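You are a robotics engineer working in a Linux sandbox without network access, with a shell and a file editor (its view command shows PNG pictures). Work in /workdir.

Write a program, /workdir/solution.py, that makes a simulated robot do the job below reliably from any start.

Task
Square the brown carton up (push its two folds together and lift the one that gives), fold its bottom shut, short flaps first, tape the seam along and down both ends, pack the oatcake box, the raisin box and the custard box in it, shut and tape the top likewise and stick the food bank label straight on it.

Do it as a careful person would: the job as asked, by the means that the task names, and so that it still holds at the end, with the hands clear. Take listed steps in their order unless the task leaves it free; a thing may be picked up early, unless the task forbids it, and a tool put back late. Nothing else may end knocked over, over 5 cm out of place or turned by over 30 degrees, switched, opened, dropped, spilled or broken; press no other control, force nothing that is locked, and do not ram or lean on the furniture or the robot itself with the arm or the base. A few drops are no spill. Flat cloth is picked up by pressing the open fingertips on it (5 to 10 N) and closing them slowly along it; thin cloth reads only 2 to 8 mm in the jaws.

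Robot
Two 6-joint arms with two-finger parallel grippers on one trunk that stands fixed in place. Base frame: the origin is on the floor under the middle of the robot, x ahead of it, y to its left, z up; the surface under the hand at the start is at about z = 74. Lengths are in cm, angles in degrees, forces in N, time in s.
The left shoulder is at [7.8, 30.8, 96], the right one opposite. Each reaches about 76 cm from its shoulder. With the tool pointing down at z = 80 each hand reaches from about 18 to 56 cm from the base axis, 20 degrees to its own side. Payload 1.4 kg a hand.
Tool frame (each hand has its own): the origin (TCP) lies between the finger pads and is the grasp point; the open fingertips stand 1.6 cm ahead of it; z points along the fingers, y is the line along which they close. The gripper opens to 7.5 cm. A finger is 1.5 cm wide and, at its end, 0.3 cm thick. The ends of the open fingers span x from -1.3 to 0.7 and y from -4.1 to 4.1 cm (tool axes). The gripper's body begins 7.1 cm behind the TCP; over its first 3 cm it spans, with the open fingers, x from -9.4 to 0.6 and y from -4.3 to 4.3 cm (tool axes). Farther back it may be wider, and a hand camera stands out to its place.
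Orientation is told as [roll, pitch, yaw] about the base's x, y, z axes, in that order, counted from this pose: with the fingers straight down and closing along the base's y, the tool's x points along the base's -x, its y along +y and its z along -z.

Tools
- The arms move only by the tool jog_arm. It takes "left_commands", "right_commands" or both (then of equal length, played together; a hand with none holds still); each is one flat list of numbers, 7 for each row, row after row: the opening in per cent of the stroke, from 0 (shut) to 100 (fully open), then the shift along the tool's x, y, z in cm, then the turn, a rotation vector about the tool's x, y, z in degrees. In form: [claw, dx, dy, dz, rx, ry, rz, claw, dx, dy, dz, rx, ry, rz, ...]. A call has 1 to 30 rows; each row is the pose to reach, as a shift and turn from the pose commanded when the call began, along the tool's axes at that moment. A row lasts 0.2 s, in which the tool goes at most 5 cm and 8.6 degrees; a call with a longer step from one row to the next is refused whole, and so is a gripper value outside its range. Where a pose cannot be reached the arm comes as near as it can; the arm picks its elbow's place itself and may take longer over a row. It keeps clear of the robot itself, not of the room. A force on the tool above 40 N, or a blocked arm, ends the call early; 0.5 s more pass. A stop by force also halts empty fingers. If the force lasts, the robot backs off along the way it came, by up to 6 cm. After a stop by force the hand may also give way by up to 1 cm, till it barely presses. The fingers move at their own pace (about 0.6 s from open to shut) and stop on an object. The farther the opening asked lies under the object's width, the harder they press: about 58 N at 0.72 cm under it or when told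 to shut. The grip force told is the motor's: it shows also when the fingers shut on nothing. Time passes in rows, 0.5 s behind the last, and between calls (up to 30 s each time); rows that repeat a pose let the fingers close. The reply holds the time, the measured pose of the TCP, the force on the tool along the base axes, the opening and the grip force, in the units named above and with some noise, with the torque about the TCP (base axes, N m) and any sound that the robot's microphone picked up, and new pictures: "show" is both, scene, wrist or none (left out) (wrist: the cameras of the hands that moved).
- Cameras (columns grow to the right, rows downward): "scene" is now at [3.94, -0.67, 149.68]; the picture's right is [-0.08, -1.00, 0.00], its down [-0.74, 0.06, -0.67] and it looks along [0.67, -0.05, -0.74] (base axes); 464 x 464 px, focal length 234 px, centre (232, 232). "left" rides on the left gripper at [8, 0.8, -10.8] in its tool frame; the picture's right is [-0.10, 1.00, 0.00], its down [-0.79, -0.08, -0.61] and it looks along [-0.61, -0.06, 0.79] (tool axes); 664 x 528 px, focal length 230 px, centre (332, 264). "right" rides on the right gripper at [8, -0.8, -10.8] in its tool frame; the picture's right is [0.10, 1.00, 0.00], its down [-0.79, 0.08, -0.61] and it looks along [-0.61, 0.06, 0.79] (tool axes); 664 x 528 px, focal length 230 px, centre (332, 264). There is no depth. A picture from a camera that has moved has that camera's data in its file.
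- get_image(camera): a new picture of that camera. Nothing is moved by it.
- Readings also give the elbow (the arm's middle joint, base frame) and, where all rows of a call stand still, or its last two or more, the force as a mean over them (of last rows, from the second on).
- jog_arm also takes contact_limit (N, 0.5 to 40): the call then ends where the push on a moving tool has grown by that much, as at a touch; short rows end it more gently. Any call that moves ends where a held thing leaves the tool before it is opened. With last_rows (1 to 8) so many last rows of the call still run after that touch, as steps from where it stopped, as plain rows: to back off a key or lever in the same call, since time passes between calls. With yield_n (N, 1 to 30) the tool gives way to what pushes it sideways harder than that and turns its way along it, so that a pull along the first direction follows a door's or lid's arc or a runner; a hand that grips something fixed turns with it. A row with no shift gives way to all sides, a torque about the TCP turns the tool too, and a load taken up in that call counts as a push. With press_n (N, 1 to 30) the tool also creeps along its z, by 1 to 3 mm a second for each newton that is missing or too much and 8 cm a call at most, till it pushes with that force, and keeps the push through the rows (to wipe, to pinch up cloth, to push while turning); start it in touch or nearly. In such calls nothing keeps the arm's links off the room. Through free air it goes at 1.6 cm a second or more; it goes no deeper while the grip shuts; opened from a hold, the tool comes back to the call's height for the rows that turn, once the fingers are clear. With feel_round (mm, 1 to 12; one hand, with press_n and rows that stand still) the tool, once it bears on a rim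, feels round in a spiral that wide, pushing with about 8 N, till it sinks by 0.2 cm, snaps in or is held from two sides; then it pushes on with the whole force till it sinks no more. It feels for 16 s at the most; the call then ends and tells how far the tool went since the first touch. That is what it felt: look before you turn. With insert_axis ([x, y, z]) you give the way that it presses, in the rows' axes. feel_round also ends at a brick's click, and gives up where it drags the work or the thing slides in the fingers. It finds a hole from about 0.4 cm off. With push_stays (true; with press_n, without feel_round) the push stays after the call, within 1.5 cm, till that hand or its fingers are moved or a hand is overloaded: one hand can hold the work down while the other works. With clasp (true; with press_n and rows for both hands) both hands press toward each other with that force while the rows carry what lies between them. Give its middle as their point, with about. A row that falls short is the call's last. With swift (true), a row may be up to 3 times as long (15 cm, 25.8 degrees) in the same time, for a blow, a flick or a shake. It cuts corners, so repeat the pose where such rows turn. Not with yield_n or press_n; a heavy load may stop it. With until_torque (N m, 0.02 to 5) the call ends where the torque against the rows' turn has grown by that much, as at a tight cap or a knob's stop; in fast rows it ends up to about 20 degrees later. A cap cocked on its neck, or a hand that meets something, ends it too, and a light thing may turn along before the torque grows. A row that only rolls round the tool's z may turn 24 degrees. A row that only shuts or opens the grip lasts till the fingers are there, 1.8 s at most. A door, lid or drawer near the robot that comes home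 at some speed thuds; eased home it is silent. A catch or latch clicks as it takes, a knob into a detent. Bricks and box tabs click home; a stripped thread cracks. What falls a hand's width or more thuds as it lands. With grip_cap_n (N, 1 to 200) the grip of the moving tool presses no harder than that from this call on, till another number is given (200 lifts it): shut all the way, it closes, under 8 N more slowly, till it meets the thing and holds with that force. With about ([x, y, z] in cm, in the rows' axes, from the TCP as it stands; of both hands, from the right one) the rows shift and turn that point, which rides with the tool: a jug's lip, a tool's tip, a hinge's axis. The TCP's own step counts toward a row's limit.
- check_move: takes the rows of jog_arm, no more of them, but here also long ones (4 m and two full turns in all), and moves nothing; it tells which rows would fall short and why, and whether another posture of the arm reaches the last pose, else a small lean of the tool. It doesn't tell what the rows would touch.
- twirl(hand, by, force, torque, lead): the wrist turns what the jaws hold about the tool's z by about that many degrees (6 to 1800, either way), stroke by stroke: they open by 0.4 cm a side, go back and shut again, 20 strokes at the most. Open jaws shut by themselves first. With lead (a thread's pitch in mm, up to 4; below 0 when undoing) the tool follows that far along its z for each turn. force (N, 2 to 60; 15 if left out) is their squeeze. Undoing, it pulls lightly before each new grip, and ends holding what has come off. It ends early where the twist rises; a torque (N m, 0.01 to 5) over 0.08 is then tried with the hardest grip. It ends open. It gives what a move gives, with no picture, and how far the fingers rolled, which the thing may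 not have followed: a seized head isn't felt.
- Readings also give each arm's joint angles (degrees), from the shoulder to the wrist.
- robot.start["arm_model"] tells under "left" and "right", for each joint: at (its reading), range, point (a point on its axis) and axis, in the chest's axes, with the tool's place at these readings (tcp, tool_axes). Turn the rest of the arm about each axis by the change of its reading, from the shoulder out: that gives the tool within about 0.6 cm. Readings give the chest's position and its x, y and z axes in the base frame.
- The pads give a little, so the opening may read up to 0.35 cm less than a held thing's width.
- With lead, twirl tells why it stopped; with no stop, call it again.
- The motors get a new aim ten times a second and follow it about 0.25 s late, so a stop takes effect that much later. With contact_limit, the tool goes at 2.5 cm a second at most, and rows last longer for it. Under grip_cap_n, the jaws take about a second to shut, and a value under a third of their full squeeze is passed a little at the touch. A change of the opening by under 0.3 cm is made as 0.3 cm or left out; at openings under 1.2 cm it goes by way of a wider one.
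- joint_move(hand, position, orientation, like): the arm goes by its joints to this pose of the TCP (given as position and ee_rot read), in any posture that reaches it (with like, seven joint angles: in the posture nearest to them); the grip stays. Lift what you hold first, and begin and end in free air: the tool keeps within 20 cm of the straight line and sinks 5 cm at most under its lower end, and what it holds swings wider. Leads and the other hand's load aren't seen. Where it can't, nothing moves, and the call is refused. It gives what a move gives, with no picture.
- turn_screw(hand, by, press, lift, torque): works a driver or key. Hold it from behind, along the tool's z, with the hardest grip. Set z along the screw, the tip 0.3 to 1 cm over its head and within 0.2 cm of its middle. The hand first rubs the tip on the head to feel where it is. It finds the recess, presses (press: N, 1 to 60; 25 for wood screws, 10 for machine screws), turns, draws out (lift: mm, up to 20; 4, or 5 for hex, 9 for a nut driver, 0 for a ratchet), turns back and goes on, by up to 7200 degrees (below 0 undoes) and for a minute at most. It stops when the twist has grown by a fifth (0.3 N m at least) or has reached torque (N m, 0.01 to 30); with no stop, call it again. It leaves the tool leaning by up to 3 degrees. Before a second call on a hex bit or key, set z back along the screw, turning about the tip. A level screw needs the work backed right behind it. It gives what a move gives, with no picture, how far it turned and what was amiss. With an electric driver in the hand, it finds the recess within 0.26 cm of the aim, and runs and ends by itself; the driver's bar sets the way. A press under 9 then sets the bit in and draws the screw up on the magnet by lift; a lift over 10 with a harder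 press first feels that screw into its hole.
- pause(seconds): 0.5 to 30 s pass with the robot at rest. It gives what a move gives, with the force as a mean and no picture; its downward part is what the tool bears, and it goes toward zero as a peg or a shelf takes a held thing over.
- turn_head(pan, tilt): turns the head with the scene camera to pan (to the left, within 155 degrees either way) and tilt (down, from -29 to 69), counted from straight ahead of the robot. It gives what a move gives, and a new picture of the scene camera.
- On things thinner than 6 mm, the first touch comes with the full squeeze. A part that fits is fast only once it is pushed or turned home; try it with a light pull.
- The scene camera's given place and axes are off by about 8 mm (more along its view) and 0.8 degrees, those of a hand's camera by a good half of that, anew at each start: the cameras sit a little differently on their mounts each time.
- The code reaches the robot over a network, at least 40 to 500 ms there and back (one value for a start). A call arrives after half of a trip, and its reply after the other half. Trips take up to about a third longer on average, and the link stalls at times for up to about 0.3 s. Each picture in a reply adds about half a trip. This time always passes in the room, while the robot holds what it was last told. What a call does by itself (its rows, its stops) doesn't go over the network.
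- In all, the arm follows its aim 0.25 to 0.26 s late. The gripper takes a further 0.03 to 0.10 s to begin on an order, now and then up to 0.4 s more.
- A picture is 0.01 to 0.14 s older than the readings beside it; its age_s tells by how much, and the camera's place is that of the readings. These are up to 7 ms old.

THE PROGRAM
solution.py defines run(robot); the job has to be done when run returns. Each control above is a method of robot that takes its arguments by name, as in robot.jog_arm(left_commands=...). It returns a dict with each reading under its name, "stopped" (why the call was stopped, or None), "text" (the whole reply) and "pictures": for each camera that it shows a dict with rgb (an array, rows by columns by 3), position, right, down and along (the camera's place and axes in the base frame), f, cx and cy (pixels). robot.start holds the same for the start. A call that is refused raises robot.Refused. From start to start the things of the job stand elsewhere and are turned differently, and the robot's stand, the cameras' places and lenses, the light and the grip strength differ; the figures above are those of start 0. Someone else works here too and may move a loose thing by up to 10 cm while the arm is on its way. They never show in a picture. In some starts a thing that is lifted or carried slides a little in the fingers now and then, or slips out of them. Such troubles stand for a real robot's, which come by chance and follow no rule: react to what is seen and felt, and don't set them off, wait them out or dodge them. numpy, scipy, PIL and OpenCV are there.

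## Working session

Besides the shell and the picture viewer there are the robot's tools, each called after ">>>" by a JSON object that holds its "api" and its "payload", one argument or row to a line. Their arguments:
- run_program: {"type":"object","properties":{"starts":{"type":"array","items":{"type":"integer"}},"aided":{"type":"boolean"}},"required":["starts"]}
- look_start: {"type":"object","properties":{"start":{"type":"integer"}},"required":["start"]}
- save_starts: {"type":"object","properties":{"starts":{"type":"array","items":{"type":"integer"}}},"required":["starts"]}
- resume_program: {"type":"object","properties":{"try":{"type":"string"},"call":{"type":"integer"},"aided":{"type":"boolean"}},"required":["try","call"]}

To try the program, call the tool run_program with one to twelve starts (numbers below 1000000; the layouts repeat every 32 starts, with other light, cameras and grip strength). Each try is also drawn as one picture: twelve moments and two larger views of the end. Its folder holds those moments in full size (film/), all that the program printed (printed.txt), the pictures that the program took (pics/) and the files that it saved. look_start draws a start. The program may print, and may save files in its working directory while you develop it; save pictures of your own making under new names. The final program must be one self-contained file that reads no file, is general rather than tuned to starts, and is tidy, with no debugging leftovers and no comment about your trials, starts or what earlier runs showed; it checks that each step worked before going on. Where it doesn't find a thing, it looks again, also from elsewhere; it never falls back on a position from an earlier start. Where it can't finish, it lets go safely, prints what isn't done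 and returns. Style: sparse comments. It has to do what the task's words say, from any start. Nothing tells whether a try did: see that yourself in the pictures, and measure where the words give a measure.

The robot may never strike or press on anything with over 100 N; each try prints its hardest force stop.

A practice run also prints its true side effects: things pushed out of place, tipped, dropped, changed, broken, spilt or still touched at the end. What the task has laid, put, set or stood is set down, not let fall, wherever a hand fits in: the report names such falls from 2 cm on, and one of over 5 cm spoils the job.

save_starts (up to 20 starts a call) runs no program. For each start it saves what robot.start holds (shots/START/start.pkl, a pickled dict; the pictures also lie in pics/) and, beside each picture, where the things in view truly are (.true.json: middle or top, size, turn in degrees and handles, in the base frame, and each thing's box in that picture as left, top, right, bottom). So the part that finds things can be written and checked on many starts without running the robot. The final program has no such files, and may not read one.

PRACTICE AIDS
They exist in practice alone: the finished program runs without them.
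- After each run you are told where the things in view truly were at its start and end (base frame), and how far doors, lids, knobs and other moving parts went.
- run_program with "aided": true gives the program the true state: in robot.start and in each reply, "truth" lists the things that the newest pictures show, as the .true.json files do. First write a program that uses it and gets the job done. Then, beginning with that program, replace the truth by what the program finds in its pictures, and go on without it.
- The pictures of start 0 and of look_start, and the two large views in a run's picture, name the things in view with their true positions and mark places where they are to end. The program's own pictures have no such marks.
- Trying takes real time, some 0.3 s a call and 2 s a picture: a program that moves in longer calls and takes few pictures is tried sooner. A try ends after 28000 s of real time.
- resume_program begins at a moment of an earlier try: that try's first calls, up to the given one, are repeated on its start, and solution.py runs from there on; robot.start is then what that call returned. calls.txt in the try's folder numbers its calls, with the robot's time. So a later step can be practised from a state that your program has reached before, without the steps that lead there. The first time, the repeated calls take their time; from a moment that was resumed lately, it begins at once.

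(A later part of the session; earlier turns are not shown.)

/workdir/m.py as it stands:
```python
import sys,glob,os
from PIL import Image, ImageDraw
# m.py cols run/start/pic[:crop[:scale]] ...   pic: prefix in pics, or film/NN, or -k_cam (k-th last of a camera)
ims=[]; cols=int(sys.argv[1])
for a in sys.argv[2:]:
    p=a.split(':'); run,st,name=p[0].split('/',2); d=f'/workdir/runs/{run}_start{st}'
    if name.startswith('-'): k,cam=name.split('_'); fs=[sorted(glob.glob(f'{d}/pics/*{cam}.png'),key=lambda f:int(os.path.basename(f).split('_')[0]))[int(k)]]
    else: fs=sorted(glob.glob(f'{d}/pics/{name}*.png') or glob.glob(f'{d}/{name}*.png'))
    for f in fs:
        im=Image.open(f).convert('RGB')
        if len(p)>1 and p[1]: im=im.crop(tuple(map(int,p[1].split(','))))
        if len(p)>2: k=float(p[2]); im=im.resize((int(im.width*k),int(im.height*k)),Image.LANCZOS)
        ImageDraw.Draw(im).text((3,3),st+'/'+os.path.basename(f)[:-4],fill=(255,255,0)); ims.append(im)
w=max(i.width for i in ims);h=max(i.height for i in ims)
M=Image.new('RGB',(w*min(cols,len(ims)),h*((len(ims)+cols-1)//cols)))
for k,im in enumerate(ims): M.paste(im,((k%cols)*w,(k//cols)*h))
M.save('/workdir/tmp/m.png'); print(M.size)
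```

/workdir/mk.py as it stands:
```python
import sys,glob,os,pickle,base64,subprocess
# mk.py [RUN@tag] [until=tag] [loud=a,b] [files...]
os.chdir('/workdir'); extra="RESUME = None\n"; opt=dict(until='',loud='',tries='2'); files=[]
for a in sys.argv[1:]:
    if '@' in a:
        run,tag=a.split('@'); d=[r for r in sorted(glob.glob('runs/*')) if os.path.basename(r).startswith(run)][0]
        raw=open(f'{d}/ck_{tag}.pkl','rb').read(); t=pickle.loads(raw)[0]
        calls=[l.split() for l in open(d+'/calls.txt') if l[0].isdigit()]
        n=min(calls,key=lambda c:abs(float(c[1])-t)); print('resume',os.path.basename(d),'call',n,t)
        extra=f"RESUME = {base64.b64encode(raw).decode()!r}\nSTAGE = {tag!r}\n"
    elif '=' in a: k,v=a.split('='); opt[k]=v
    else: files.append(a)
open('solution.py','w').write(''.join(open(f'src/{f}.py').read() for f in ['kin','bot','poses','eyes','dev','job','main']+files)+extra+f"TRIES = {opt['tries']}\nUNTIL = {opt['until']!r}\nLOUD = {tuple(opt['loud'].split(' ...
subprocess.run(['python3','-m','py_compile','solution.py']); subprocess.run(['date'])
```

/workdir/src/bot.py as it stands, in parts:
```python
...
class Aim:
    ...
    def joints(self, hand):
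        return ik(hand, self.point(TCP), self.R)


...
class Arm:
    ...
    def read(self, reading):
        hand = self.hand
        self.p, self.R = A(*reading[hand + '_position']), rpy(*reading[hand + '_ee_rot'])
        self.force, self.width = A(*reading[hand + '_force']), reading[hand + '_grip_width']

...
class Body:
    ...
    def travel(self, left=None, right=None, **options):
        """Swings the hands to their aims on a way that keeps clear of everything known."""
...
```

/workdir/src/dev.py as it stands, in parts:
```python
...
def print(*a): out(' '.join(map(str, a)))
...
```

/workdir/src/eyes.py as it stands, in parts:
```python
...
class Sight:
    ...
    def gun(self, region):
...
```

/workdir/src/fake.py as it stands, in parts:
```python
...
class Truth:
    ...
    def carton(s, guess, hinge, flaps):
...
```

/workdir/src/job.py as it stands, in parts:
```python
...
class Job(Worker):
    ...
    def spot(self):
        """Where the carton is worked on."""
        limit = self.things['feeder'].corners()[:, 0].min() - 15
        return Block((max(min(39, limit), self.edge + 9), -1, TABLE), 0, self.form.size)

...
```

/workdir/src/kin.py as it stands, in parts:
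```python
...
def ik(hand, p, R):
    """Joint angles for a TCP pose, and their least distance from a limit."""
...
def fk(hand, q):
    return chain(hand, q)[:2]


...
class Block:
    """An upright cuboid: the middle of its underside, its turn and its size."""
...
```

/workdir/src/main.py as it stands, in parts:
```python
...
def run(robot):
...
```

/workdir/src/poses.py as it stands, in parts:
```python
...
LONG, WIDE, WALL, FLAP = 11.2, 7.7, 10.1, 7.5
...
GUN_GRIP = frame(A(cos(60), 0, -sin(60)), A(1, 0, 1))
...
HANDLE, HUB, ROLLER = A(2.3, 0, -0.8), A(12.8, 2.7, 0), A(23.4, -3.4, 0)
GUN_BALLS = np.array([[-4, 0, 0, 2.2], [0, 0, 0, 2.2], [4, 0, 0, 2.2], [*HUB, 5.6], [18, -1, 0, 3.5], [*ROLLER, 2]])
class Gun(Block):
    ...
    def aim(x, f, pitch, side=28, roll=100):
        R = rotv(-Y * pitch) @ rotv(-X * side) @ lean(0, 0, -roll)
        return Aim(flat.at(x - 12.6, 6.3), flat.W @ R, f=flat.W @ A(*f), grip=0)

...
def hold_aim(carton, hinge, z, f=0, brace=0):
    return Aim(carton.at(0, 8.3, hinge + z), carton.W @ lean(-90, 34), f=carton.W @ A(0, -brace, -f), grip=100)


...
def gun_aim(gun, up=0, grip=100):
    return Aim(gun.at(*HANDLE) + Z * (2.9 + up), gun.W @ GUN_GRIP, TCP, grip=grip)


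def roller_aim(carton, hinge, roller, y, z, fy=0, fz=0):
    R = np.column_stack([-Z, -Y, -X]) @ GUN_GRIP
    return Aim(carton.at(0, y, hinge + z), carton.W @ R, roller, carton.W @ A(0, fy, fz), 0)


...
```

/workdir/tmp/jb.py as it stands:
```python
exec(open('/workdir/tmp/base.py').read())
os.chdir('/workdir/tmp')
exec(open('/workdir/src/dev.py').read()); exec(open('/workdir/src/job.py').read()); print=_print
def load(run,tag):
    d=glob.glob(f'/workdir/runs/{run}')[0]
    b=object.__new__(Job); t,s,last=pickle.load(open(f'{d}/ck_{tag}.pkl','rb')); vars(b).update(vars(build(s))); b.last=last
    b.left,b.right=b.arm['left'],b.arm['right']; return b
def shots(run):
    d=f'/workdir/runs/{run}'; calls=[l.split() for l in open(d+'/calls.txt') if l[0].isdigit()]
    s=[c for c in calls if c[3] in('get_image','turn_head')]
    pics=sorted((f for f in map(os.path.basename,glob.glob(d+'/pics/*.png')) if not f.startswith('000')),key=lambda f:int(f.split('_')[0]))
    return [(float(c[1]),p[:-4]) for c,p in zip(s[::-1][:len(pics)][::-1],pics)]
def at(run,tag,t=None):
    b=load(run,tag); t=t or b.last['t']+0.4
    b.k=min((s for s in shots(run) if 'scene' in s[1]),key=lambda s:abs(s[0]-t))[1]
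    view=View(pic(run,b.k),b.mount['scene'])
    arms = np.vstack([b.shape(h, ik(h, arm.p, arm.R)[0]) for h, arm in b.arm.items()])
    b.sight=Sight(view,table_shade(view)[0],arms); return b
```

View /workdir/tmp/m.png

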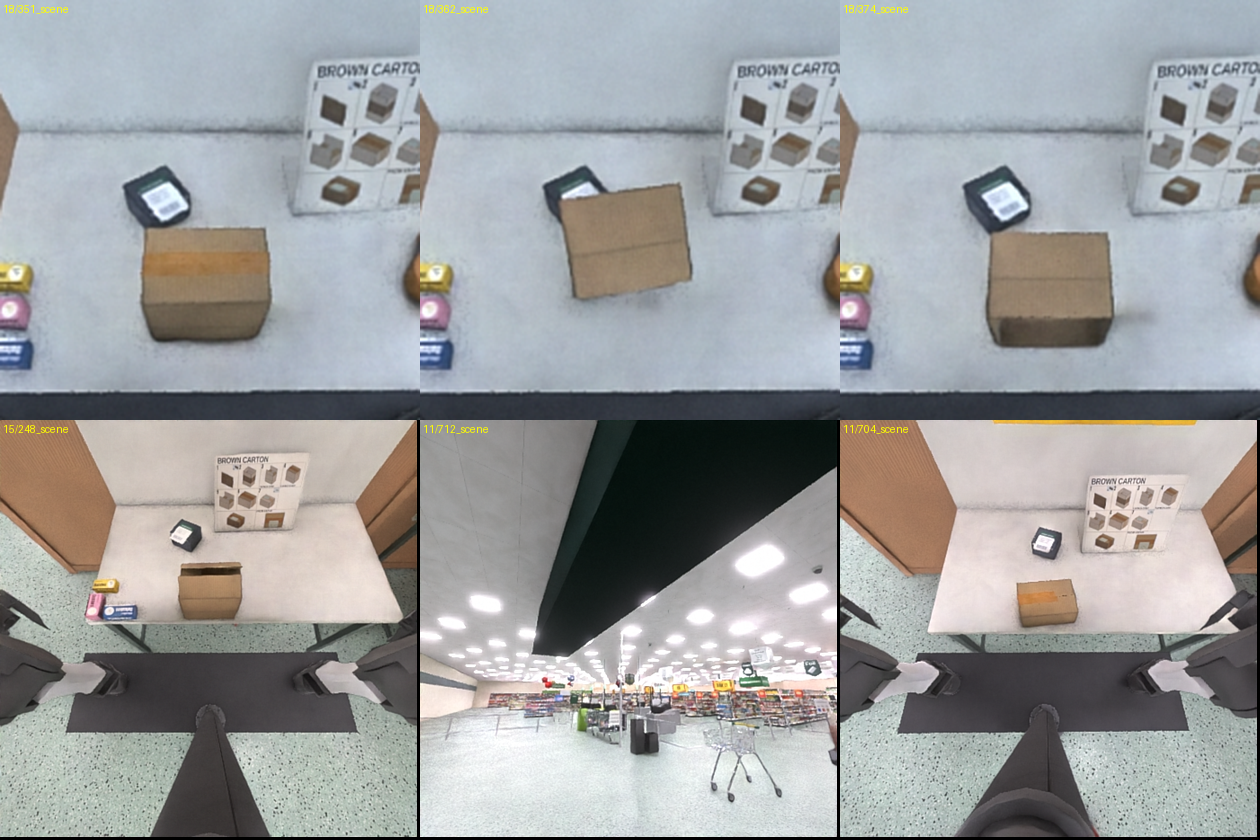

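```bash
cd /workdir && grep -B1 -H "held thing left" runs/1*/full.txt runs/09*/full.txt 2>/dev/null | grep "held thing" | sed 's/; the commanded.*//; s/runs.//; s/.full.txt//' | cut -c1-120; ls runs/127_start15/film; python3 mk.py 127_start15@long1 until=tape1 tries=1
```

```text
101_start18:  ! t410 stopped in row 6 (right hand): the held thing left the tool
101_start18:  ! t501 stopped in row 22 (right hand): the held thing left the tool
101_start22:  ! t1101 stopped in row 7 (right hand): the held thing left the tool
101_start29:  ! t205 stopped in row 8 (right hand): the held thing left the tool
101_start31:  ! t21 stopped in row 3 (left hand): the held thing left the tool
101_start5:  ! t663 stopped in row 5 (right hand): the held thing left the tool
104_start8:  ! t19 stopped in row 3 (left hand): the held thing left the tool
108_start18:  ! t18 stopped in row 3 (left hand): the held thing left the tool
108_start18:  ! t40 stopped in row 3 (left hand): the held thing left the tool
108_start21:  ! t971 stopped in row 30 (right hand): the held thing left the tool
108_start29:  ! t176 stopped in row 8 (right hand): the held thing left the tool
119_start17:  ! t432 stopped in row 25 (right hand): the held thing left the tool
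119_start17:  ! t1196 stopped in row 25 (right hand): the held thing left the tool
119_start2:  ! t1155 stopped in row 4 (right hand): the held thing left the tool
119_start22:  ! t1081 stopped in row 1 (right hand): the held thing left the tool
119_start26:  ! t1019 stopped in row 3 (left hand): the held thing left the tool
119_start29:  ! t227 stopped in row 7 (right hand): the held thing left the tool
119_start9:  ! t46 stopped in row 1 (left hand): the held thing left the tool
119_start9:  ! t722 stopped in row 1 (left hand): the held thing left the tool
124_start12:  ! t519 stopped in row 21 (right hand): the held thing left the tool
127_start10:  ! t1254 stopped in row 4 (left hand): the held thing left the tool
127_start11:  ! t1092 stopped in row 28 (right hand): the held thing left the tool
127_start15:  ! t382 stopped in row 27 (right hand): the held thing left the tool
127_start16:  ! t740 stopped in row 4 (left hand): the held thing left the tool
096_start0:  ! t866 stopped in row 6 (right hand): the held thing left the tool
096_start0:  ! t1057 stopped in row 30 (right hand): the held thing left the tool
00_0s.png
01_72s.png
02_112s.png
03_207s.png
04_279s.png
05_343s.png
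06_393s.png
07_407s.png
08_411s.png
09_428s.png
10_431s.png
11_450s.png
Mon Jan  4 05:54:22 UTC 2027
resume 127_start15 call ['180', '319.1', 's', 'jog_arm'] 319.1
```

```bash
cd /workdir && for r in 101_start18 101_start22 101_start5 108_start21 119_start17 119_start2 119_start22 124_start12 096_start0 119_start9 127_start16; do echo "-- $r"; grep -B2 -A5 "held thing left" runs/$r/full.txt | grep -vE "^\[(carton|roll |unmoved|crease|align)|^--|==" | sed 's/; the commanded.*//; s/ Le\[.*//; s/ Re\[.*//; s/ fee\[.*//' | cut -c1-130; done
```

```text
-- 101_start18
[gun t408] 2.21
  ! t410 stopped in row 6 (right hand): the held thing left the tool
tape_end: an arm was stopped
[survey t419]
[survey t419]
  ! t495 heard: snap
  ! t501 heard: thud
  ! t501 stopped in row 22 (right hand): the held thing left the tool
tape_end: an arm was stopped on its way
[survey t510]
[survey t529]
-- 101_start22
  ! t1091 heard: snap
  ! t1101 stopped in row 7 (right hand): the held thing left the tool
tape_end: an arm was stopped
[survey t1111]
[survey t1111]
-- 101_start5
  ! t655 heard: snap
  ! t663 stopped in row 5 (right hand): the held thing left the tool
tape_end: an arm was stopped
[survey t672]
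[survey t687]
[survey t687]
-- 108_start21
  ! t964 heard: snap
  ! t971 heard: thud
  ! t971 stopped in row 30 (right hand): the held thing left the tool
tape_end: an arm was stopped on its way
[survey t981]
[survey t1001]
[survey t1001]
-- 119_start17
[gunup t426] red[42.6, -56.4, 86.2] y11 t0 [35.9 -60.5 86. ]
  ! t432 heard: thud
  ! t432 stopped in row 25 (right hand): the held thing left the tool
tape_end: an arm was stopped on its way
[survey t442]
[survey t442]
  ! t1190 heard: snap
  ! t1196 heard: thud
  ! t1196 stopped in row 25 (right hand): the held thing left the tool
tape_end: an arm was stopped on its way
[survey t1205]
[survey t1226]
-- 119_start2
[pinch t1153] right 55 foo[61.5, 0.0, 81.8] y-90 t0
  ! t1155 stopped in row 4 (right hand): the held thing left the tool
[over t1162] foo[61.5, 0.3, 81.5] y-90 t0 0.36 None None
stick_label: the label is not in the hand
[survey t1167]
-- 119_start22
[gunup t1073] red[48.5, -49.9, 85.9] y26 t1 [42.9 -55.4 86.1]
  ! t1081 heard: thud
  ! t1081 stopped in row 1 (right hand): the held thing left the tool
tape_end: an arm was stopped on its way
[survey t1091]
[survey t1091]
-- 124_start12
  ! t519 heard: thud
  ! t519 stopped in row 21 (right hand): the held thing left the tool
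tape_end: an arm was stopped on its way
TROUBLE tape1 an arm was stopped on its way 523.6
END tape1 523.6
-- 096_start0
[gun t863] 2.18
  ! t866 stopped in row 6 (right hand): the held thing left the tool
tape_end: an arm was stopped
[survey t875]
[survey t875]
[gun t1048] 2.18
  ! t1057 heard: thud
  ! t1057 stopped in row 30 (right hand): the held thing left the tool
tape_end: an arm was stopped on its way
[survey t1066]
[survey t1084]
[survey t1084]
-- 119_start9
[box t43] oat[30.5, 14.4, 76.0] y-58 t0 5.54
  ! t46 stopped in row 1 (left hand): the held thing left the tool
clear_table: an arm was stopped on its way
[survey t57] cus[52.7 5.5]50 gun[44.9 -57. ]24
[box t71] oat[30.8, 14.1, 76.0] y-58 t0 5.54
[box t719] oat[27.7, 32.9, 76.0] y-95 t0 5.58
  ! t722 stopped in row 1 (left hand): the held thing left the tool
pack: an arm was stopped on its way
[survey t731]
[box t741] oat[27.6, 32.8, 76.0] y-99 t0 5.62
-- 127_start16
[box t737] cus[39.5, 49.7, 76.1] y-177 t0 5.42
  ! t740 stopped in row 4 (left hand): the held thing left the tool
pack: an arm was stopped on its way
[survey t750]
[box t761] cus[39.1, 49.7, 76.1] y180 t0 5.42
```

```bash
cd /workdir && for r in 101_start18 101_start22 101_start5 108_start21 119_start17 119_start22 096_start0; do echo "-- $r $(tail -1 runs/$r/full.txt)"; grep -B1 -A14 "held thing left" runs/$r/full.txt | grep -E "held thing|thud|survey|tape_end|TROUB|\[gun " | sed 's/; the commanded.*//; s/ Le\[.*//; s/ Re\[.*//; s/ fee\[[^]]*\][-0-9]*//; s/ \(oat\|rai\|cus\|car\)\[[^]]*\][-0-9]*//g; s/stopped in //; s/(right hand).*//' | tr '\n' ' ' | cut -c1-700; echo; done; python3 - <<'E'
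exec(open('/workdir/tmp/jb.py').read())
for s in (3,4,6,7,10,11,14,15,16,18,29,30):
    b=load(f'127_start{s}','begin'); print(s, round(b.edge,1), round(b.side,1), b.things['feeder'].foot[:2], b.things['gun'].foot[:2], round(b.things['gun'].yaw), b.spot.foot[0])
E
```

```text
-- 101_start18 END tape1 543.6
[gun t408] 2.21   ! t410 row 6  tape_end: an arm was stopped [survey t419] gun[33.5 -64.2]29  [survey t419] gun[33.4 -64.2]29  [survey t440] gun[33.4 -64.2]28  [gun t461] 2.21   ! t501 heard: thud   ! t501 row 22  tape_end: an arm was stopped on its way [survey t510] gun[59.1 -56.4]90  [survey t529] gun[52.9 -55.7]63  tape_end: an arm was stopped TROUBLE tape1 an arm was stopped 543.6 

-- 101_start22 END tape3 1194.5
  ! t1101 row 7  tape_end: an arm was stopped [survey t1111] gun[40.9 -58.7]31  [survey t1111] gun[40.9 -58.7]31  [gun t1135] 2.18 

-- 101_start5 END long2 1182.0
  ! t663 row 5  tape_end: an arm was stopped [survey t672] gun[48.8 -58.9]14  [survey t687] gun[51. -62.5]28  [survey t687] gun[51. -62.5]28  [gun t709] 2.18 

-- 108_start21 END stow 1471.5
  ! t971 heard: thud   ! t971 row 30  tape_end: an arm was stopped on its way [survey t981] gun[63.7 -52.6]101  [survey t1001] gun[54.6 -50.1]47  [survey t1001] gun[54.6 -50.1]48  [gun t1026] 2.18 

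-- 119_start17 END stow 1578.5
  ! t432 heard: thud   ! t432 row 25  tape_end: an arm was stopped on its way [survey t442] gun[35.8 -56.4]45 lw=87 [survey t442] gun[35.7 -56.4]45 lw=87 [gun t465] 2.17   ! t1196 heard: thud   ! t1196 row 25  tape_end: an arm was stopped on its way [survey t1205] gun[61.3 -54.6]96  [survey t1226] gun[55. -51.4]66  [survey t1244] gun[52.8 -50.2]56  [survey t1244] gun[52.8 -50.3]56  [gun t1266] 2.17 

-- 119_start22 END tape2 1278.8
  ! t1081 heard: thud   ! t1081 row 1  tape_end: an arm was stopped on its way [survey t1091] gun[36.1 -38.8]80 lw=87 [survey t1091] gun[36.1 -38.8]80 lw=87 [gun t1112] 2.18 

-- 096_start0 END stow 1273.0
[gun t863] 2.18   ! t866 row 6  tape_end: an arm was stopped [survey t875] gun[46.1 -65.5]27  [survey t875] gun[46.1 -65.4]28  [gun t896] 2.18   ! t1057 heard: thud   ! t1057 row 30  tape_end: an arm was stopped on its way [survey t1066] gun[54.3 -53.6]88  [survey t1084] gun[48.9 -51.8]63  [survey t1084] gun[48.8 -51.9]63  [gun t1104] 2.18 

3 27.8 55.0 [70.5  5.1] [ 44.7 -48. ] 10 39.0
4 28.1 40.0 [ 71.5 -10.3] [ 48.6 -64.8] 8 39.0
6 27.6 59.7 [70.4 10.2] [ 44.7 -42.8] 11 39.0
7 32.6 55.0 [73.7 12.8] [ 51.  -54.4] 25 41.6
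10 23.1 55.4 [66.2  4.9] [ 39.8 -47.9] 9 39.0
11 27.8 49.7 [71.8 -0.5] [ 40.2 -55. ] 6 39.0
14 22.8 44.7 [64.9 -4.8] [ 39.4 -57.5] 11 39.0
15 32.6 55.0 [77.9 12.6] [ 56.5 -51.2] 35 41.6
16 32.4 54.7 [71.5 -1.6] [ 43.3 -50.2] -5 41.35
18 19.6 50.0 [60.9  7.4] [ 33.6 -59.4] 25 36.62451830728381
29 23.1 60.0 [67.8 20.2] [ 38.8 -47.5] 29 39.0
30 32.6 49.7 [75.3  0.1] [ 49.7 -52.9] 11 41.6
```

```bash
cd /workdir && cat > tmp/gunpath.py <<'E'
exec(open('/workdir/tmp/jb.py').read())
import sys
def path(run,tag,back=False):
    b=load(run,tag); carton=b.things['carton']; gun=b.things['gun']
    def put(h,aim): a=b.arm[h]; a.q=aim.joints(h)[0]; a.aim=aim; a.p,a.R=fk(h,a.q); a.grip=aim.grip
    put('left',hold_aim(carton,b.hinge,0.4)); put('right',gun_aim(gun,10,0)); del b.things['gun']
    b.things['carton'] = Block(carton.foot, carton.yaw, (*carton.size[:2], b.hinge + 0.3))
    b.right.held = np.column_stack([(GUN_BALLS[:, :3] - HANDLE) @ GUN_GRIP, GUN_BALLS[:, 3]])
    roller=GUN_GRIP.T @ (ROLLER - HANDLE)
    def play(rows,**o):
        for i,(p,R,g) in enumerate(rows['right']):
            if i%3==0 or i==len(rows['right'])-1:
                G=R@GUN_GRIP.T; print(i,'tcp',p,'hub',p+G@(HUB-HANDLE),'roller',p+R@roller,'gx',G[:,0],'gz',G[:,2], ik('right',p,R)[0].round())
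        return True
    b.play=play
    print(run,b.edge,carton.foot,gun.foot,gun.yaw)
    b.travel(right=roller_aim(carton,b.hinge,roller,-LONG-5,4.2),step=3,turn=6)
path('127_start15','long1'); path('127_start11','tape3')
E
python3 tmp/gunpath.py
```

```text
127_start15 32.6 [40.4 -0.3 74. ] [ 56.5 -51.2  74. ] 34.293926180792425
0 tcp [ 58.8 -47.8  88. ] hub [ 65.1 -38.9  88.3] roller [ 77.2 -36.8  88.5] gx [ 0.8  0.6 -0. ] gz [-0.   0.1  1. ] [-30.  52.  62.  50.  65. 112.]
3 tcp [ 59.4 -42.3  93.3] hub [ 63.2 -32.2  91.9] roller [ 74.2 -26.9  92.5] gx [ 0.6  0.8 -0.1] gz [-0.2  0.3  0.9] [-23.  43.  66.  50.  71. 101.]
6 tcp [ 58.6 -37.   98.3] hub [ 60.1 -26.8  94.9] roller [ 69.4 -18.8  94.9] gx [ 0.4  0.9 -0.3] gz [-0.4  0.4  0.8] [-16.  34.  69.  49.  77.  89.]
9 tcp [ 56.8 -32.2 103. ] hub [ 56.4 -22.8  97.5] roller [ 63.6 -13.1  96.3] gx [ 0.2  0.9 -0.4] gz [-0.5  0.5  0.7] [-10.  25.  72.  49.  83.  77.]
12 tcp [ 54.  -28.1 107.4] hub [ 52.4 -20.4  99.9] roller [57.7 -9.7 97.1] gx [ 0.1  0.8 -0.6] gz [-0.7  0.5  0.5] [-3. 16. 76. 48. 89. 66.]
15 tcp [ 50.5 -24.9 111.5] hub [ 48.5 -19.4 102.3] roller [52.1 -8.6 97.7] gx [ 0.   0.7 -0.8] gz [-0.8  0.4  0.4] [ 4.  7. 79. 48. 95. 54.]
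18 tcp [ 46.6 -22.7 115.3] hub [ 44.8 -19.6 105. ] roller [47.2 -9.5 98.5] gx [ 0.   0.5 -0.9] gz [-0.9  0.3  0.2] [ 11.  -3.  83.  47. 101.  42.]
21 tcp [ 42.2 -21.6 118.7] hub [ 41.4 -20.8 107.9] roller [ 43.2 -11.9  99.6] gx [ 0.   0.3 -1. ] gz [-1.   0.2  0. ] [ 17. -12.  86.  47. 107.  31.]
24 tcp [ 37.8 -21.6 121.7] hub [ 38.2 -22.8 110.9] roller [ 40.1 -15.5 101.3] gx [ 0.1  0.1 -1. ] gz [-1.   0.1 -0.1] [ 24. -21.  89.  46. 113.  19.]
27 tcp [ 39.3 -20.3 118.4] hub [ 38.9 -22.9 107.9] roller [ 39.7 -16.6  97.4] gx [ 0.  0. -1.] gz [-1.   0.1 -0. ] [ 26. -16.  90.  46. 115.  15.]
28 tcp [ 40.4 -19.8 116.5] hub [ 39.4 -22.6 106.1] roller [ 39.7 -16.6  95.4] gx [-0. -0. -1.] gz [-1.   0.1  0. ] [ 26. -13.  90.  46. 115.  15.]
127_start11 27.85 [38.1 -1.7 74. ] [ 40.4 -57.8  74. ] 26.422732023276836
0 tcp [ 43.4 -55.1  87.3] hub [ 50.9 -47.2  87.6] roller [ 63.1 -46.7  87.7] gx [ 0.8  0.5 -0. ] gz [-0.   0.1  1. ] [-49.  34.  95.  41.  63. 100.]
3 tcp [ 45.6 -50.4  90.7] hub [ 50.6 -40.9  89.3] roller [ 62.3 -37.1  89.6] gx [ 0.7  0.7 -0.1] gz [-0.1  0.3  1. ] [-41.  26.  98.  40.  68.  90.]
6 tcp [ 46.8 -45.6  94. ] hub [ 49.4 -35.6  90.7] roller [ 59.7 -28.9  90.4] gx [ 0.5  0.8 -0.3] gz [-0.3  0.4  0.9] [-33.  19. 100.  39.  73.  80.]
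9 tcp [ 47.2 -40.9  97.2] hub [ 47.7 -31.4  91.9] roller [ 56.  -22.5  90.6] gx [ 0.3  0.9 -0.4] gz [-0.4  0.5  0.7] [-25.  12. 102.  37.  78.  70.]
12 tcp [ 46.9 -36.5 100.3] hub [ 45.7 -28.4  93.2] roller [ 51.9 -18.2  90.4] gx [ 0.1  0.8 -0.6] gz [-0.6  0.5  0.6] [-17.   4. 104.  36.  83.  60.]
15 tcp [ 45.8 -32.5 103.4] hub [ 43.7 -26.3  94.7] roller [ 48.  -15.8  90.2] gx [ 0.   0.7 -0.7] gz [-0.8  0.5  0.4] [ -9.  -3. 106.  35.  88.  50.]
18 tcp [ 44.1 -29.  106.5] hub [ 41.9 -25.1  96.6] roller [ 44.7 -14.9  90.4] gx [-0.   0.5 -0.8] gz [-0.9  0.4  0.3] [ -1. -11. 108.  34.  94.  41.]
21 tcp [ 41.9 -26.1 109.5] hub [ 40.4 -24.5  98.9] roller [ 42.1 -15.2  91.1] gx [ 0.   0.4 -0.9] gz [-1.   0.3  0.1] [  7. -18. 110.  33.  99.  31.]
24 tcp [ 39.3 -23.9 112.5] hub [ 38.9 -24.3 101.6] roller [ 40.3 -16.2  92.6] gx [ 0.1  0.2 -1. ] gz [-1.   0.1 -0. ] [ 14. -26. 112.  31. 104.  21.]
27 tcp [ 36.4 -22.4 115.3] hub [ 37.4 -24.5 104.7] roller [ 39.2 -17.8  94.6] gx [ 0.2  0.1 -1. ] gz [-1.  -0.  -0.2] [ 22. -33. 114.  30. 109.  11.]
30 tcp [ 39.3 -21.2 109.4] hub [ 38.5 -24.1  98.9] roller [ 38.3 -18.1  88.3] gx [-0. -0. -1.] gz [-1. -0.  0.] [ 22. -22. 114.  30. 109.  11.]
```

```bash
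cd /workdir && for s in 6 7; do echo "--- $s"; sed -n '/== short2/,$p' runs/127_start$s/full.txt | grep -vE "survey|unmoved" | sed 's/bro\[/[/; s/ t0 / /' | cut -c1-150 | head -32; done
```

```text
--- 6
== short2 768.2
[carton t768] [39.7 -5.3] 0.00 h18.1 a0 fit0.99 ltf=65 lw=87
[flaps t768] -5 0 ltf=65 lw=87
[carton t768] [39.8 -5.4] 0.00 h18.1 a0 fit0.99 ltf=65 lw=87
[clasp t778] -0.63 Le[-0. -0.6 0.4] Re[-0. 0. -0.] ltf=65 lw=87 rtf=25
[swung t781] Le[-0. -0.4 0.1] Re[0.5 -0.3 -0. ] ltf=65 lw=87 rtf=25
[carton t788] [39.5 -1. ] 0.00 h18.1 a0 fit0.99 
[crease t801] 12 -0.01 5.50 0 [0.] [33.2, -4.5, 79.2] y90 t90 Le[-0.  0.1 -0.3] Re[-2.9 -1.1 -2. ] ftf=4 ltf=132 lw=87 rtf=25
[crease t802] 18 0.21 5.50 0 [-0.4] [33.4, -4.5, 79.2] y89 t90 Le[-0.5 0.2 -0.7] Re[-2.8 -1.2 -2. ] ftf=4 ltf=132 lw=87 rtf=25
[crease t803] 24 0.01 5.90 0 [-1.6] [34.1, -4.4, 79.2] y86 t90 Le[-0.2 0.1 -0.4] Re[-2.3 -1.2 -2. ] ftf=4 ltf=132 lw=87 rtf=25
[crease t804] 30 0.18 5.90 0 [-1.8] [34.2, -4.4, 79.2] y86 t90 Le[-0.7 0.3 -0.9] Re[-2.3 -1.3 -2. ] ftf=4 ltf=132 lw=87 rtf=25
[crease t805] 36 0.05 6.20 0 [-1.7] [34.3, -4.5, 79.2] y85 t90 Le[-1.1 0.5 -1.4] Re[-2.3 -1.3 -2. ] ftf=4 ltf=132 lw=87 rtf=25
[crease t806] 43 -0.43 6.30 0 [-1.6] [35.0, -4.5, 79.2] y82 t90 Le[-0.9 0.8 -1.6] Re[-1.9 -1.5 -2. ] ftf=3 ltf=132 lw=87 rtf=25
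[crease t806] 50 -0.55 5.50 0 [-1.5] [35.0, -4.5, 79.2] y82 t90 Le[-1.4 0.8 -1.9] Re[-1.9 -1.5 -2. ] ftf=3 ltf=132 lw=87 rtf=25
[crease t807] 58 -0.85 4.50 0 [-1.3] [35.0, -4.5, 79.2] y82 t90 Le[-1.9 0.9 -2.2] Re[-1.8 -1.5 -2. ] ftf=3 ltf=132 lw=87 rtf=25
[crease t811] 66 -1.05 5.50 0 [0.] [36.7, -5.5, 79.2] y83 t90 Le[-0.8 0.8 -1.5] Re[-0.1 0. -0.5] ftf=4 ltf=87 lw=87 rtf=25
[crease t812] 74 -0.57 3.60 0 [-0.8] [37.2, -5.9, 79.2] y84 t90 Le[-0.9 0.4 -0.8] Re[-0.1 0. -0.5] ftf=4 ltf=87 lw=87 rtf=25
[crease t813] 82 -0.11 2.60 0 [-0.6] [38.0, -6.1, 79.2] y85 t90 Le[-0.7 0. -0.2] Re[-0.1 0. -0.5] ftf=4 ltf=87 lw=88 rtf=25
[crease t814] 90 0.24 2.40 0 [-0.3] [38.6, -6.2, 79.2] y85 t90 Le[-0.7 -0.3 0.2] Re[-0.1 0. -0.5] ftf=4 ltf=87 lw=88 rtf=25
[crease t828] 12 -3.44 5.50 0 [0.] [38.6, -6.3, 79.2] y85 t90 Le[-0.1 -0.2 -1.1] Re[-3.3 0.2 -1.2] ftf=3 ltf=86 lw=88 rtf=25
[crease t829] 18 -1.50 2.00 0 [-0.7] [38.6, -6.3, 79.2] y85 t90 Le[-2.2 2. -2.5] Re[-1.5 0.4 -0.2] ltf=84 lw=88 rtf=25
[crease t830] 24 -1.50 2.00 0 [-0.4] [38.6, -6.3, 79.2] y85 t90 Le[-2.3 2. -2.5] Re[-1.4 0.2 -0.5] ltf=84 lw=88 rtf=25
[crease t831] 30 -1.57 2.00 0 [-0.2] [38.6, -6.3, 79.2] y85 t90 Le[-2.3 2. -2.5] Re[-1.4 0. -0.7] ltf=84 lw=88 rtf=25
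[crease t832] 36 -1.68 2.00 0 [0.] [38.6, -6.3, 79.2] y85 t90 Le[-2.5 2.2 -2.6] Re[-1.4 -0. -0.9] ltf=84 lw=88 rtf=25
[crease t833] 43 -1.65 2.00 0 [0.1] [38.6, -6.3, 79.2] y85 t90 Le[-2.5 2.2 -2.6] Re[-1.3 -0.1 -1. ] ltf=84 lw=88 rtf=25
[crease t833] 50 -1.70 2.00 0 [0.3] [38.6, -6.3, 79.2] y85 t90 Le[-2.6 2.2 -2.7] Re[-1.2 -0.2 -1.2] ltf=84 lw=88 rtf=25
[crease t834] 58 -1.73 2.00 0 [0.5] [38.6, -6.3, 79.2] y85 t90 Le[-2.6 2.2 -2.7] Re[-1.1 -0.3 -1.3] ltf=79 lw=88 rtf=25
[crease t835] 66 -1.44 2.00 0 [0.7] [38.6, -6.3, 79.2] y85 t90 Le[-2.6 2.1 -2.7] Re[-0.8 -0.4 -1.2] ltf=79 lw=88 rtf=25
[crease t836] 74 -1.06 2.00 0 [0.9] [38.6, -6.3, 79.2] y85 t90 Le[-2.9 2.4 -2.7] Re[-0.5 -0.4 -1. ] ltf=79 lw=88 rtf=25
[crease t837] 82 -0.92 2.00 0 [1.] [38.6, -6.3, 79.2] y85 t90 Le[-2.9 2.3 -2.7] Re[-0.3 -0.4 -0.9] ftf=-2 ltf=79 lw=88 rtf=25
[crease t838] 90 -0.89 2.00 0 [1.] [38.6, -6.3, 79.2] y85 t90 Le[-3.  2.2 -2.8] Re[-0.3 -0.5 -0.9] ftf=-2 ltf=79 lw=88 rtf=25
[short t849] Le[-0.1 0.2 -0.4] Re[0.1 0. -0.2] ltf=79 lw=88 rtf=25
--- 7
== short2 832.5
[carton t832] [42.8 -0.3] -2.60 h18.1 a-3 fit0.99 
[flaps t832] -5 0 
[carton t832] [42.8 -0.3] -2.60 h18.1 a-3 fit0.99 
[crease t848] 12 -0.42 5.50 0 [0.] [36.0, -3.1, 79.2] y86 t90 Le[0.5 -0.  0.3] Re[-2.8 -0.8 -2. ] ftf=8 ltf=132 lw=87 rtf=97
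[crease t849] 18 -0.08 4.70 0 [0.5] [36.0, -3.1, 79.2] y86 t90 Le[-0.1 0.2 -0.5] Re[-2.8 -0.8 -2. ] ftf=10 ltf=132 lw=87 rtf=97
[crease t850] 24 0.15 4.60 0 [-0.2] [36.2, -3.1, 79.2] y85 t90 Le[-0.4 0.2 -0.7] Re[-2.6 -0.8 -2. ] ftf=10 ltf=132 lw=87 rtf=97
[crease t851] 30 0.27 4.90 0 [-1.3] [36.4, -3.1, 79.2] y84 t90 Le[-0.7 0.3 -0.7] Re[-2.5 -0.8 -2. ] ftf=11 ltf=132 lw=87 rtf=97
[crease t852] 36 0.30 5.40 0 [-1.7] [36.6, -3.0, 79.2] y84 t90 Le[-1.1 0.3 -1.1] Re[-2.4 -0.8 -2. ] ftf=11 ltf=132 lw=87 rtf=97
[crease t853] 43 -0.18 5.90 0 [-1.6] [37.2, -3.0, 79.2] y82 t90 Le[-1.4 0.8 -1.8] Re[-2.1 -0.9 -2. ] ftf=7 ltf=132 lw=87 rtf=97
[crease t854] 50 -0.43 5.60 0 [-1.5] [37.2, -3.0, 79.2] y82 t90 Le[-2.  1.1 -2.3] Re[-2.1 -0.9 -2. ] ftf=4 ltf=132 lw=87 rtf=97
[crease t855] 58 -0.86 4.80 0 [-1.3] [37.2, -3.0, 79.2] y82 t90 Le[-2.5 1.3 -2.6] Re[-2. -0.9 -2. ] ftf=3 ltf=132 lw=87 rtf=97
[crease t859] 66 -1.18 5.50 0 [0.] [38.9, -3.5, 79.2] y78 t90 Le[-1.3 1. -1.9] Re[-0.1 -0. -0.5] ftf=5 ltf=87 lw=87 rtf=96
[crease t860] 74 -0.87 3.40 0 [-0.8] [39.8, -3.8, 79.2] y79 t90 Le[-1.  0.6 -1.2] Re[-0.1 -0. -0.5] ftf=5 ltf=87 lw=88 rtf=96
[crease t861] 82 -0.40 2.00 0 [-0.6] [40.3, -4.1, 79.2] y80 t90 Le[-1.  0.2 -0.5] Re[-0.1 -0. -0.5] ftf=6 ltf=87 lw=88 rtf=96
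[crease t862] 90 0.05 2.00 0 [-0.3] [40.7, -4.4, 79.2] y81 t90 Le[-0.8 -0.2 0. ] Re[-0.1 -0. -0.5] ftf=8 ltf=87 lw=88 rtf=96
[crease t876] 12 -3.83 5.50 0 [0.] [40.7, -4.4, 79.2] y81 t90 Le[-0.1 -0.4 -1. ] Re[-3.6 0.2 -1.6] ftf=5 ltf=85 lw=88 rtf=96
[crease t877] 18 -1.25 2.00 0 [-1.3] [40.7, -4.4, 79.2] y81 t90 Le[-0.5 -0.3 -1.2] Re[-1.3 0.4 -0.1] ftf=4 ltf=84 lw=88 rtf=96
[crease t878] 24 -1.35 2.00 0 [-0.9] [40.7, -4.4, 79.2] y81 t90 Le[-0.5 -0.3 -1.2] Re[-1.3 0.2 -0.4] ftf=4 ltf=84 lw=88 rtf=96
[crease t879] 30 -1.54 2.00 0 [-0.7] [40.7, -4.4, 79.2] y81 t90 Le[-0.5 -0.4 -1.2] Re[-1.4 0.1 -0.7] ftf=4 ltf=84 lw=88 rtf=96
[crease t880] 36 -1.53 2.00 0 [-0.5] [40.7, -4.4, 79.2] y81 t90 Le[-0.6 -0.3 -1.2] Re[-1.3 0.1 -0.8] ftf=4 ltf=84 lw=88 rtf=96
[crease t881] 43 -1.69 2.00 0 [-0.4] [40.7, -4.4, 79.2] y81 t90 Le[-0.5 -0.3 -1.2] Re[-1.4 -0. -1. ] ftf=4 ltf=84 lw=88 rtf=96
[crease t882] 50 -1.78 2.00 0 [-0.2] [40.7, -4.4, 79.2] y81 t90 Le[-0.5 -0.2 -1.2] Re[-1.4 -0.1 -1.2] ftf=4 ltf=84 lw=88 rtf=96
[crease t883] 58 -1.77 2.00 0 [0.] [40.7, -4.4, 79.2] y81 t90 Le[-0.6 -0.3 -1.2] Re[-1.3 -0.2 -1.3] ftf=4 ltf=84 lw=88 rtf=96
[crease t884] 66 -1.67 2.00 0 [0.4] [40.7, -4.4, 79.2] y81 t90 Le[-2.4 1.4 -2.5] Re[-1.1 -0.3 -1.3] ltf=80 lw=88 rtf=96
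[crease t884] 74 -1.64 2.00 0 [0.6] [40.7, -4.4, 79.2] y81 t90 Le[-3.1 1.9 -3. ] Re[-1.2 -0.5 -1.4] ltf=79 lw=88 rtf=96
[crease t886] 82 -1.33 2.00 0 [0.9] [40.7, -4.4, 79.2] y81 t90 Le[-3.2 2.1 -3.1] Re[-1. -0.6 -1.2] ltf=79 lw=88 rtf=96
[crease t886] 90 -1.27 2.00 0 [1.1] [40.7, -4.4, 79.2] y81 t90 Le[-3.4 2.3 -3.2] Re[-0.8 -0.6 -1.3] ltf=82 lw=88 rtf=96
[short t898] Le[-0.1 0.2 -0.3] Re[-0. -0.1 -0.6] ltf=79 lw=88 rtf=96
[carton t903] [49.4 -4.9] -10.90 h18.1 a-11 fit0.99 
[flaps t903] -5 0 
[carton t903] [49.4 -4.9] -10.90 h18.1 a-11 fit0.99 
```

```bash
cd /workdir && for s in 6 7 16 10 14 29 11 4; do echo "-- $s"; grep -B1 -E "== pack[123]" runs/127_start$s/full.txt | grep "^\[pack" | sed 's/ Le.*//' | tr '\n' ' '; echo; sed -n '/== pack3/,$p' runs/127_start$s/full.txt | grep -m1 "^\[carton" ; sed -n '/== short2/,$p' runs/127_start$s/full.txt | grep -m1 crease | sed 's/.*Re/Re/'; done; sed -n '/== pack3/,/== short2/p' runs/127_start6/full.txt | grep -v survey | sed 's/bro\[/[/; s/ t90 / /' | cut -c1-150
```

```text
-- 6
[pack t661] oat[35.0, -2.9, 76.7] y-87 t0 [pack t696] rai[42.5, -1.4, 76.5] y-88 t0 [pack t729] cus[38.9, -0.9, 80.8] y4 t4 
[carton t734] [39.2 -0.4] 1.50 h18.1 a2 fit0.99 
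Re[-2.9 -1.1 -2. ] ftf=4 ltf=132 lw=87 rtf=25
-- 7
[pack t711] oat[38.1, -3.1, 76.7] y-90 t0 [pack t752] rai[46.1, -1.5, 76.5] y89 t0 [pack t789] cus[42.2, -2.2, 80.8] y0 t4 
[carton t794] [42.8 -1. ] -0.40 h18.1 a-0 fit0.99 
Re[-2.8 -0.8 -2. ] ftf=8 ltf=132 lw=87 rtf=97
-- 16
[pack t680] oat[38.4, -3.2, 76.8] y-84 t0 [pack t720] rai[45.5, -2.1, 76.5] y-83 t0 [pack t781] cus[40.8, -3.2, 80.8] y-172 t4 
[carton t786] [41.2 -1.4] 5.60 h18.1 a6 fit1.00 
Re[-0.2 -0.2 0.1] ftf=12 ltf=97 lw=88 rtf=97
-- 10
[pack t748] oat[35.9, -3.8, 76.8] y-89 t0 [pack t792] rai[43.2, -3.1, 76.5] y88 t3 [pack t833] cus[38.3, -3.6, 80.9] y-2 t0 
[carton t838] [39.3 -1.4] -1.90 h18.1 a-2 fit0.99 ltf=3
Re[-0.2 -0.2 -0.1] ftf=12 ltf=97 lw=88 rtf=95
-- 14
[pack t849] oat[33.4, -4.3, 76.7] y89 t0 [pack t920] rai[43.1, -3.6, 76.5] y-89 t3 [pack t966] cus[37.2, -4.2, 80.8] y-179 t0 
[carton t971] [38. -1.4] 2.20 h18.1 a2 fit0.98 
Re[-0.3 -0.1 0. ] ftf=5 ltf=97 lw=88 rtf=93
-- 29
[pack t776] oat[34.7, -2.4, 76.8] y-90 t0 [pack t819] rai[42.2, -1.0, 76.5] y-90 t0 [pack t862] cus[37.5, -1.8, 80.8] y179 t4 
[carton t867] [38.7 -0.4] 1.10 h18.1 a1 fit0.99 
Re[-0.4 -0.3 0.1] ftf=10 ltf=92 lw=88 rtf=96
-- 11
[pack t620] oat[34.8, -4.6, 76.8] y-85 t0 [pack t658] rai[41.7, -3.7, 76.5] y-86 t4 [pack t696] cus[36.4, -4.1, 80.9] y5 t0 
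[carton t700] [37.4 -1.8] 3.00 h18.1 a3 fit0.99 
Re[-0.1 -0.3 -0. ] ftf=8 ltf=97 lw=88 rtf=95
-- 4
[pack t736] oat[35.1, -2.9, 76.8] y88 t0 [pack t778] rai[42.6, -1.8, 76.5] y85 t0 [pack t816] cus[38.5, -2.2, 80.8] y-3 t4 
[carton t820] [38.8 -1.4] 0.00 h18.1 a0 fit0.99 
Re[-0.2 -0.2 -0.1] ftf=15 ltf=99 lw=88 rtf=99
== pack3 729.4
[carton t734] [39.2 -0.4] 1.50 h18.1 a2 fit0.99 
[unmoved t739] carton [0. -0.1] -0.70 0.99 Le[0.1 -0.1 -0.1] Re[-0.2 0.3 0.1] lw=87
[crs t743] 14 -0.83 4 0 [0. 0.] [31.8, -1.1, 79.2] y90 Le[0.2 -1.1 0.1] Re[-0.1 0.7 0. ] ltf=15 lw=87 rtf=9
[crs t744] 24 -0.02 2.50 0 [0.4 0.3] [31.8, -1.1, 79.2] y90 Le[0.2 -0.3 0.3] Re[-0.1 -0.1 0.2] ltf=18 lw=87 rtf=11
[crs t745] 34 0.38 2.50 0 [0.9 0.5] [31.8, -1.1, 79.2] y90 Le[0.1 -0.  0.2] Re[-0.2 -0.8 -0. ] ltf=22 lw=87 rtf=17
[crs t746] 46 0.47 3.20 0 [0.9 0.2] [31.8, -1.1, 79.2] y90 Le[-0.5 1.2 -0.6] Re[-0.4 -0.9 -0.2] ltf=36 lw=87 rtf=20
[crs t747] 46 0.41 4.00 0 [-0.4 -0.7] [31.8, -1.1, 79.2] y90 Le[-0.5 1.2 -0.6] Re[-0.5 -0.8 -0.3] ltf=37 lw=87 rtf=21
[crs t748] 60 0.47 4.70 0 [-1.4 -1.4] [31.8, -1.1, 79.2] y90 Le[-0.9 2.4 -0.6] Re[-0.5 -0.9 -0.2] ltf=53 lw=87 rtf=25
[crs t748] 60 0.31 5.60 0 [-1. -1.] [31.8, -1.1, 79.2] y90 Le[-1.1 2.5 -0.8] Re[-0.5 -0.8 -0.3] ltf=54 lw=87 rtf=25
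[crs t750] 75 -0.05 6.20 0 [-1. -1.] [31.9, -1.8, 79.2] y91 Le[-1.2 3.5 -1.1] Re[-0.3 -1.2 -0.3] ltf=73 lw=87 rtf=23
[crs t750] 92 -0.46 6.10 0 [-0.5 -0.5] [31.9, -1.8, 79.2] y91 Le[-1.2 4. -0.2] Re[-0.2 -1.5 -0.5] ltf=105 lw=87 rtf=23
[crs t752] 110 0.04 4 0 [0.] [31.9, -1.8, 79.2] y91 Le[-1.1 3.9 1.4] Re[-0.3 -0.3 -0.6] ltf=114 lw=87 rtf=23
[crs t753] 130 -2.57 4.10 0 [2.1] [32.2, -3.4, 79.2] y91 Le[-0.2 2.9 -0.9] Re[-0.3 -0.6 -0.8] ltf=111 lw=87 rtf=37
[crs t754] 147 -1.56 2.00 0 [3.] [32.2, -3.4, 79.2] y91 Le[-0.1 2.  0.3] Re[-0.3 -0.7 -0.9] ltf=112 lw=87 rtf=43
[crs t755] 159 -1.16 2.00 0 [3.] [32.2, -3.4, 79.2] y91 Le[0.2 1.4 0.5] Re[-0.3 -0.7 -0.9] ltf=112 lw=87 rtf=47
[short t764] Le[-0.1 0.2 -0.1] Re[-0.2 -0.1 -0.3] ltf=65 lw=87 rtf=25
[carton t768] [39.8 -5.3] 0.00 h18.1 a0 fit0.99 ltf=65 lw=87
== short2 768.2
```

```bash
cd /workdir && cat > tmp/ckpic.py <<'E'
exec(open('/workdir/tmp/jb.py').read())
import sys,subprocess
# ckpic.py cols crop run/start@tag...
args=[]
for a in sys.argv[3:]:
    rs,tag=a.split('@'); run,st=rs.split('/'); r=f'{run}_start{st}'
    t=float(tag) if tag[0].isdigit() else load(r,tag).last['t']+0.4
    k=min((s for s in shots(r) if 'scene' in s[1] and s[0]>=t-1),key=lambda s:abs(s[0]-t))[1]
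    args.append(f'{rs}/{k}:{sys.argv[2]}')
subprocess.run(['python3','/workdir/m.py',sys.argv[1],*args])
E
python3 tmp/ckpic.py 4 175,135,290,250:2.6 127/6@pack3 127/7@pack3 127/16@pack3 127/14@pack3 127/6@short2 127/7@short2 127/16@short2 127/14@short2
```

```text
(1196, 598)
```

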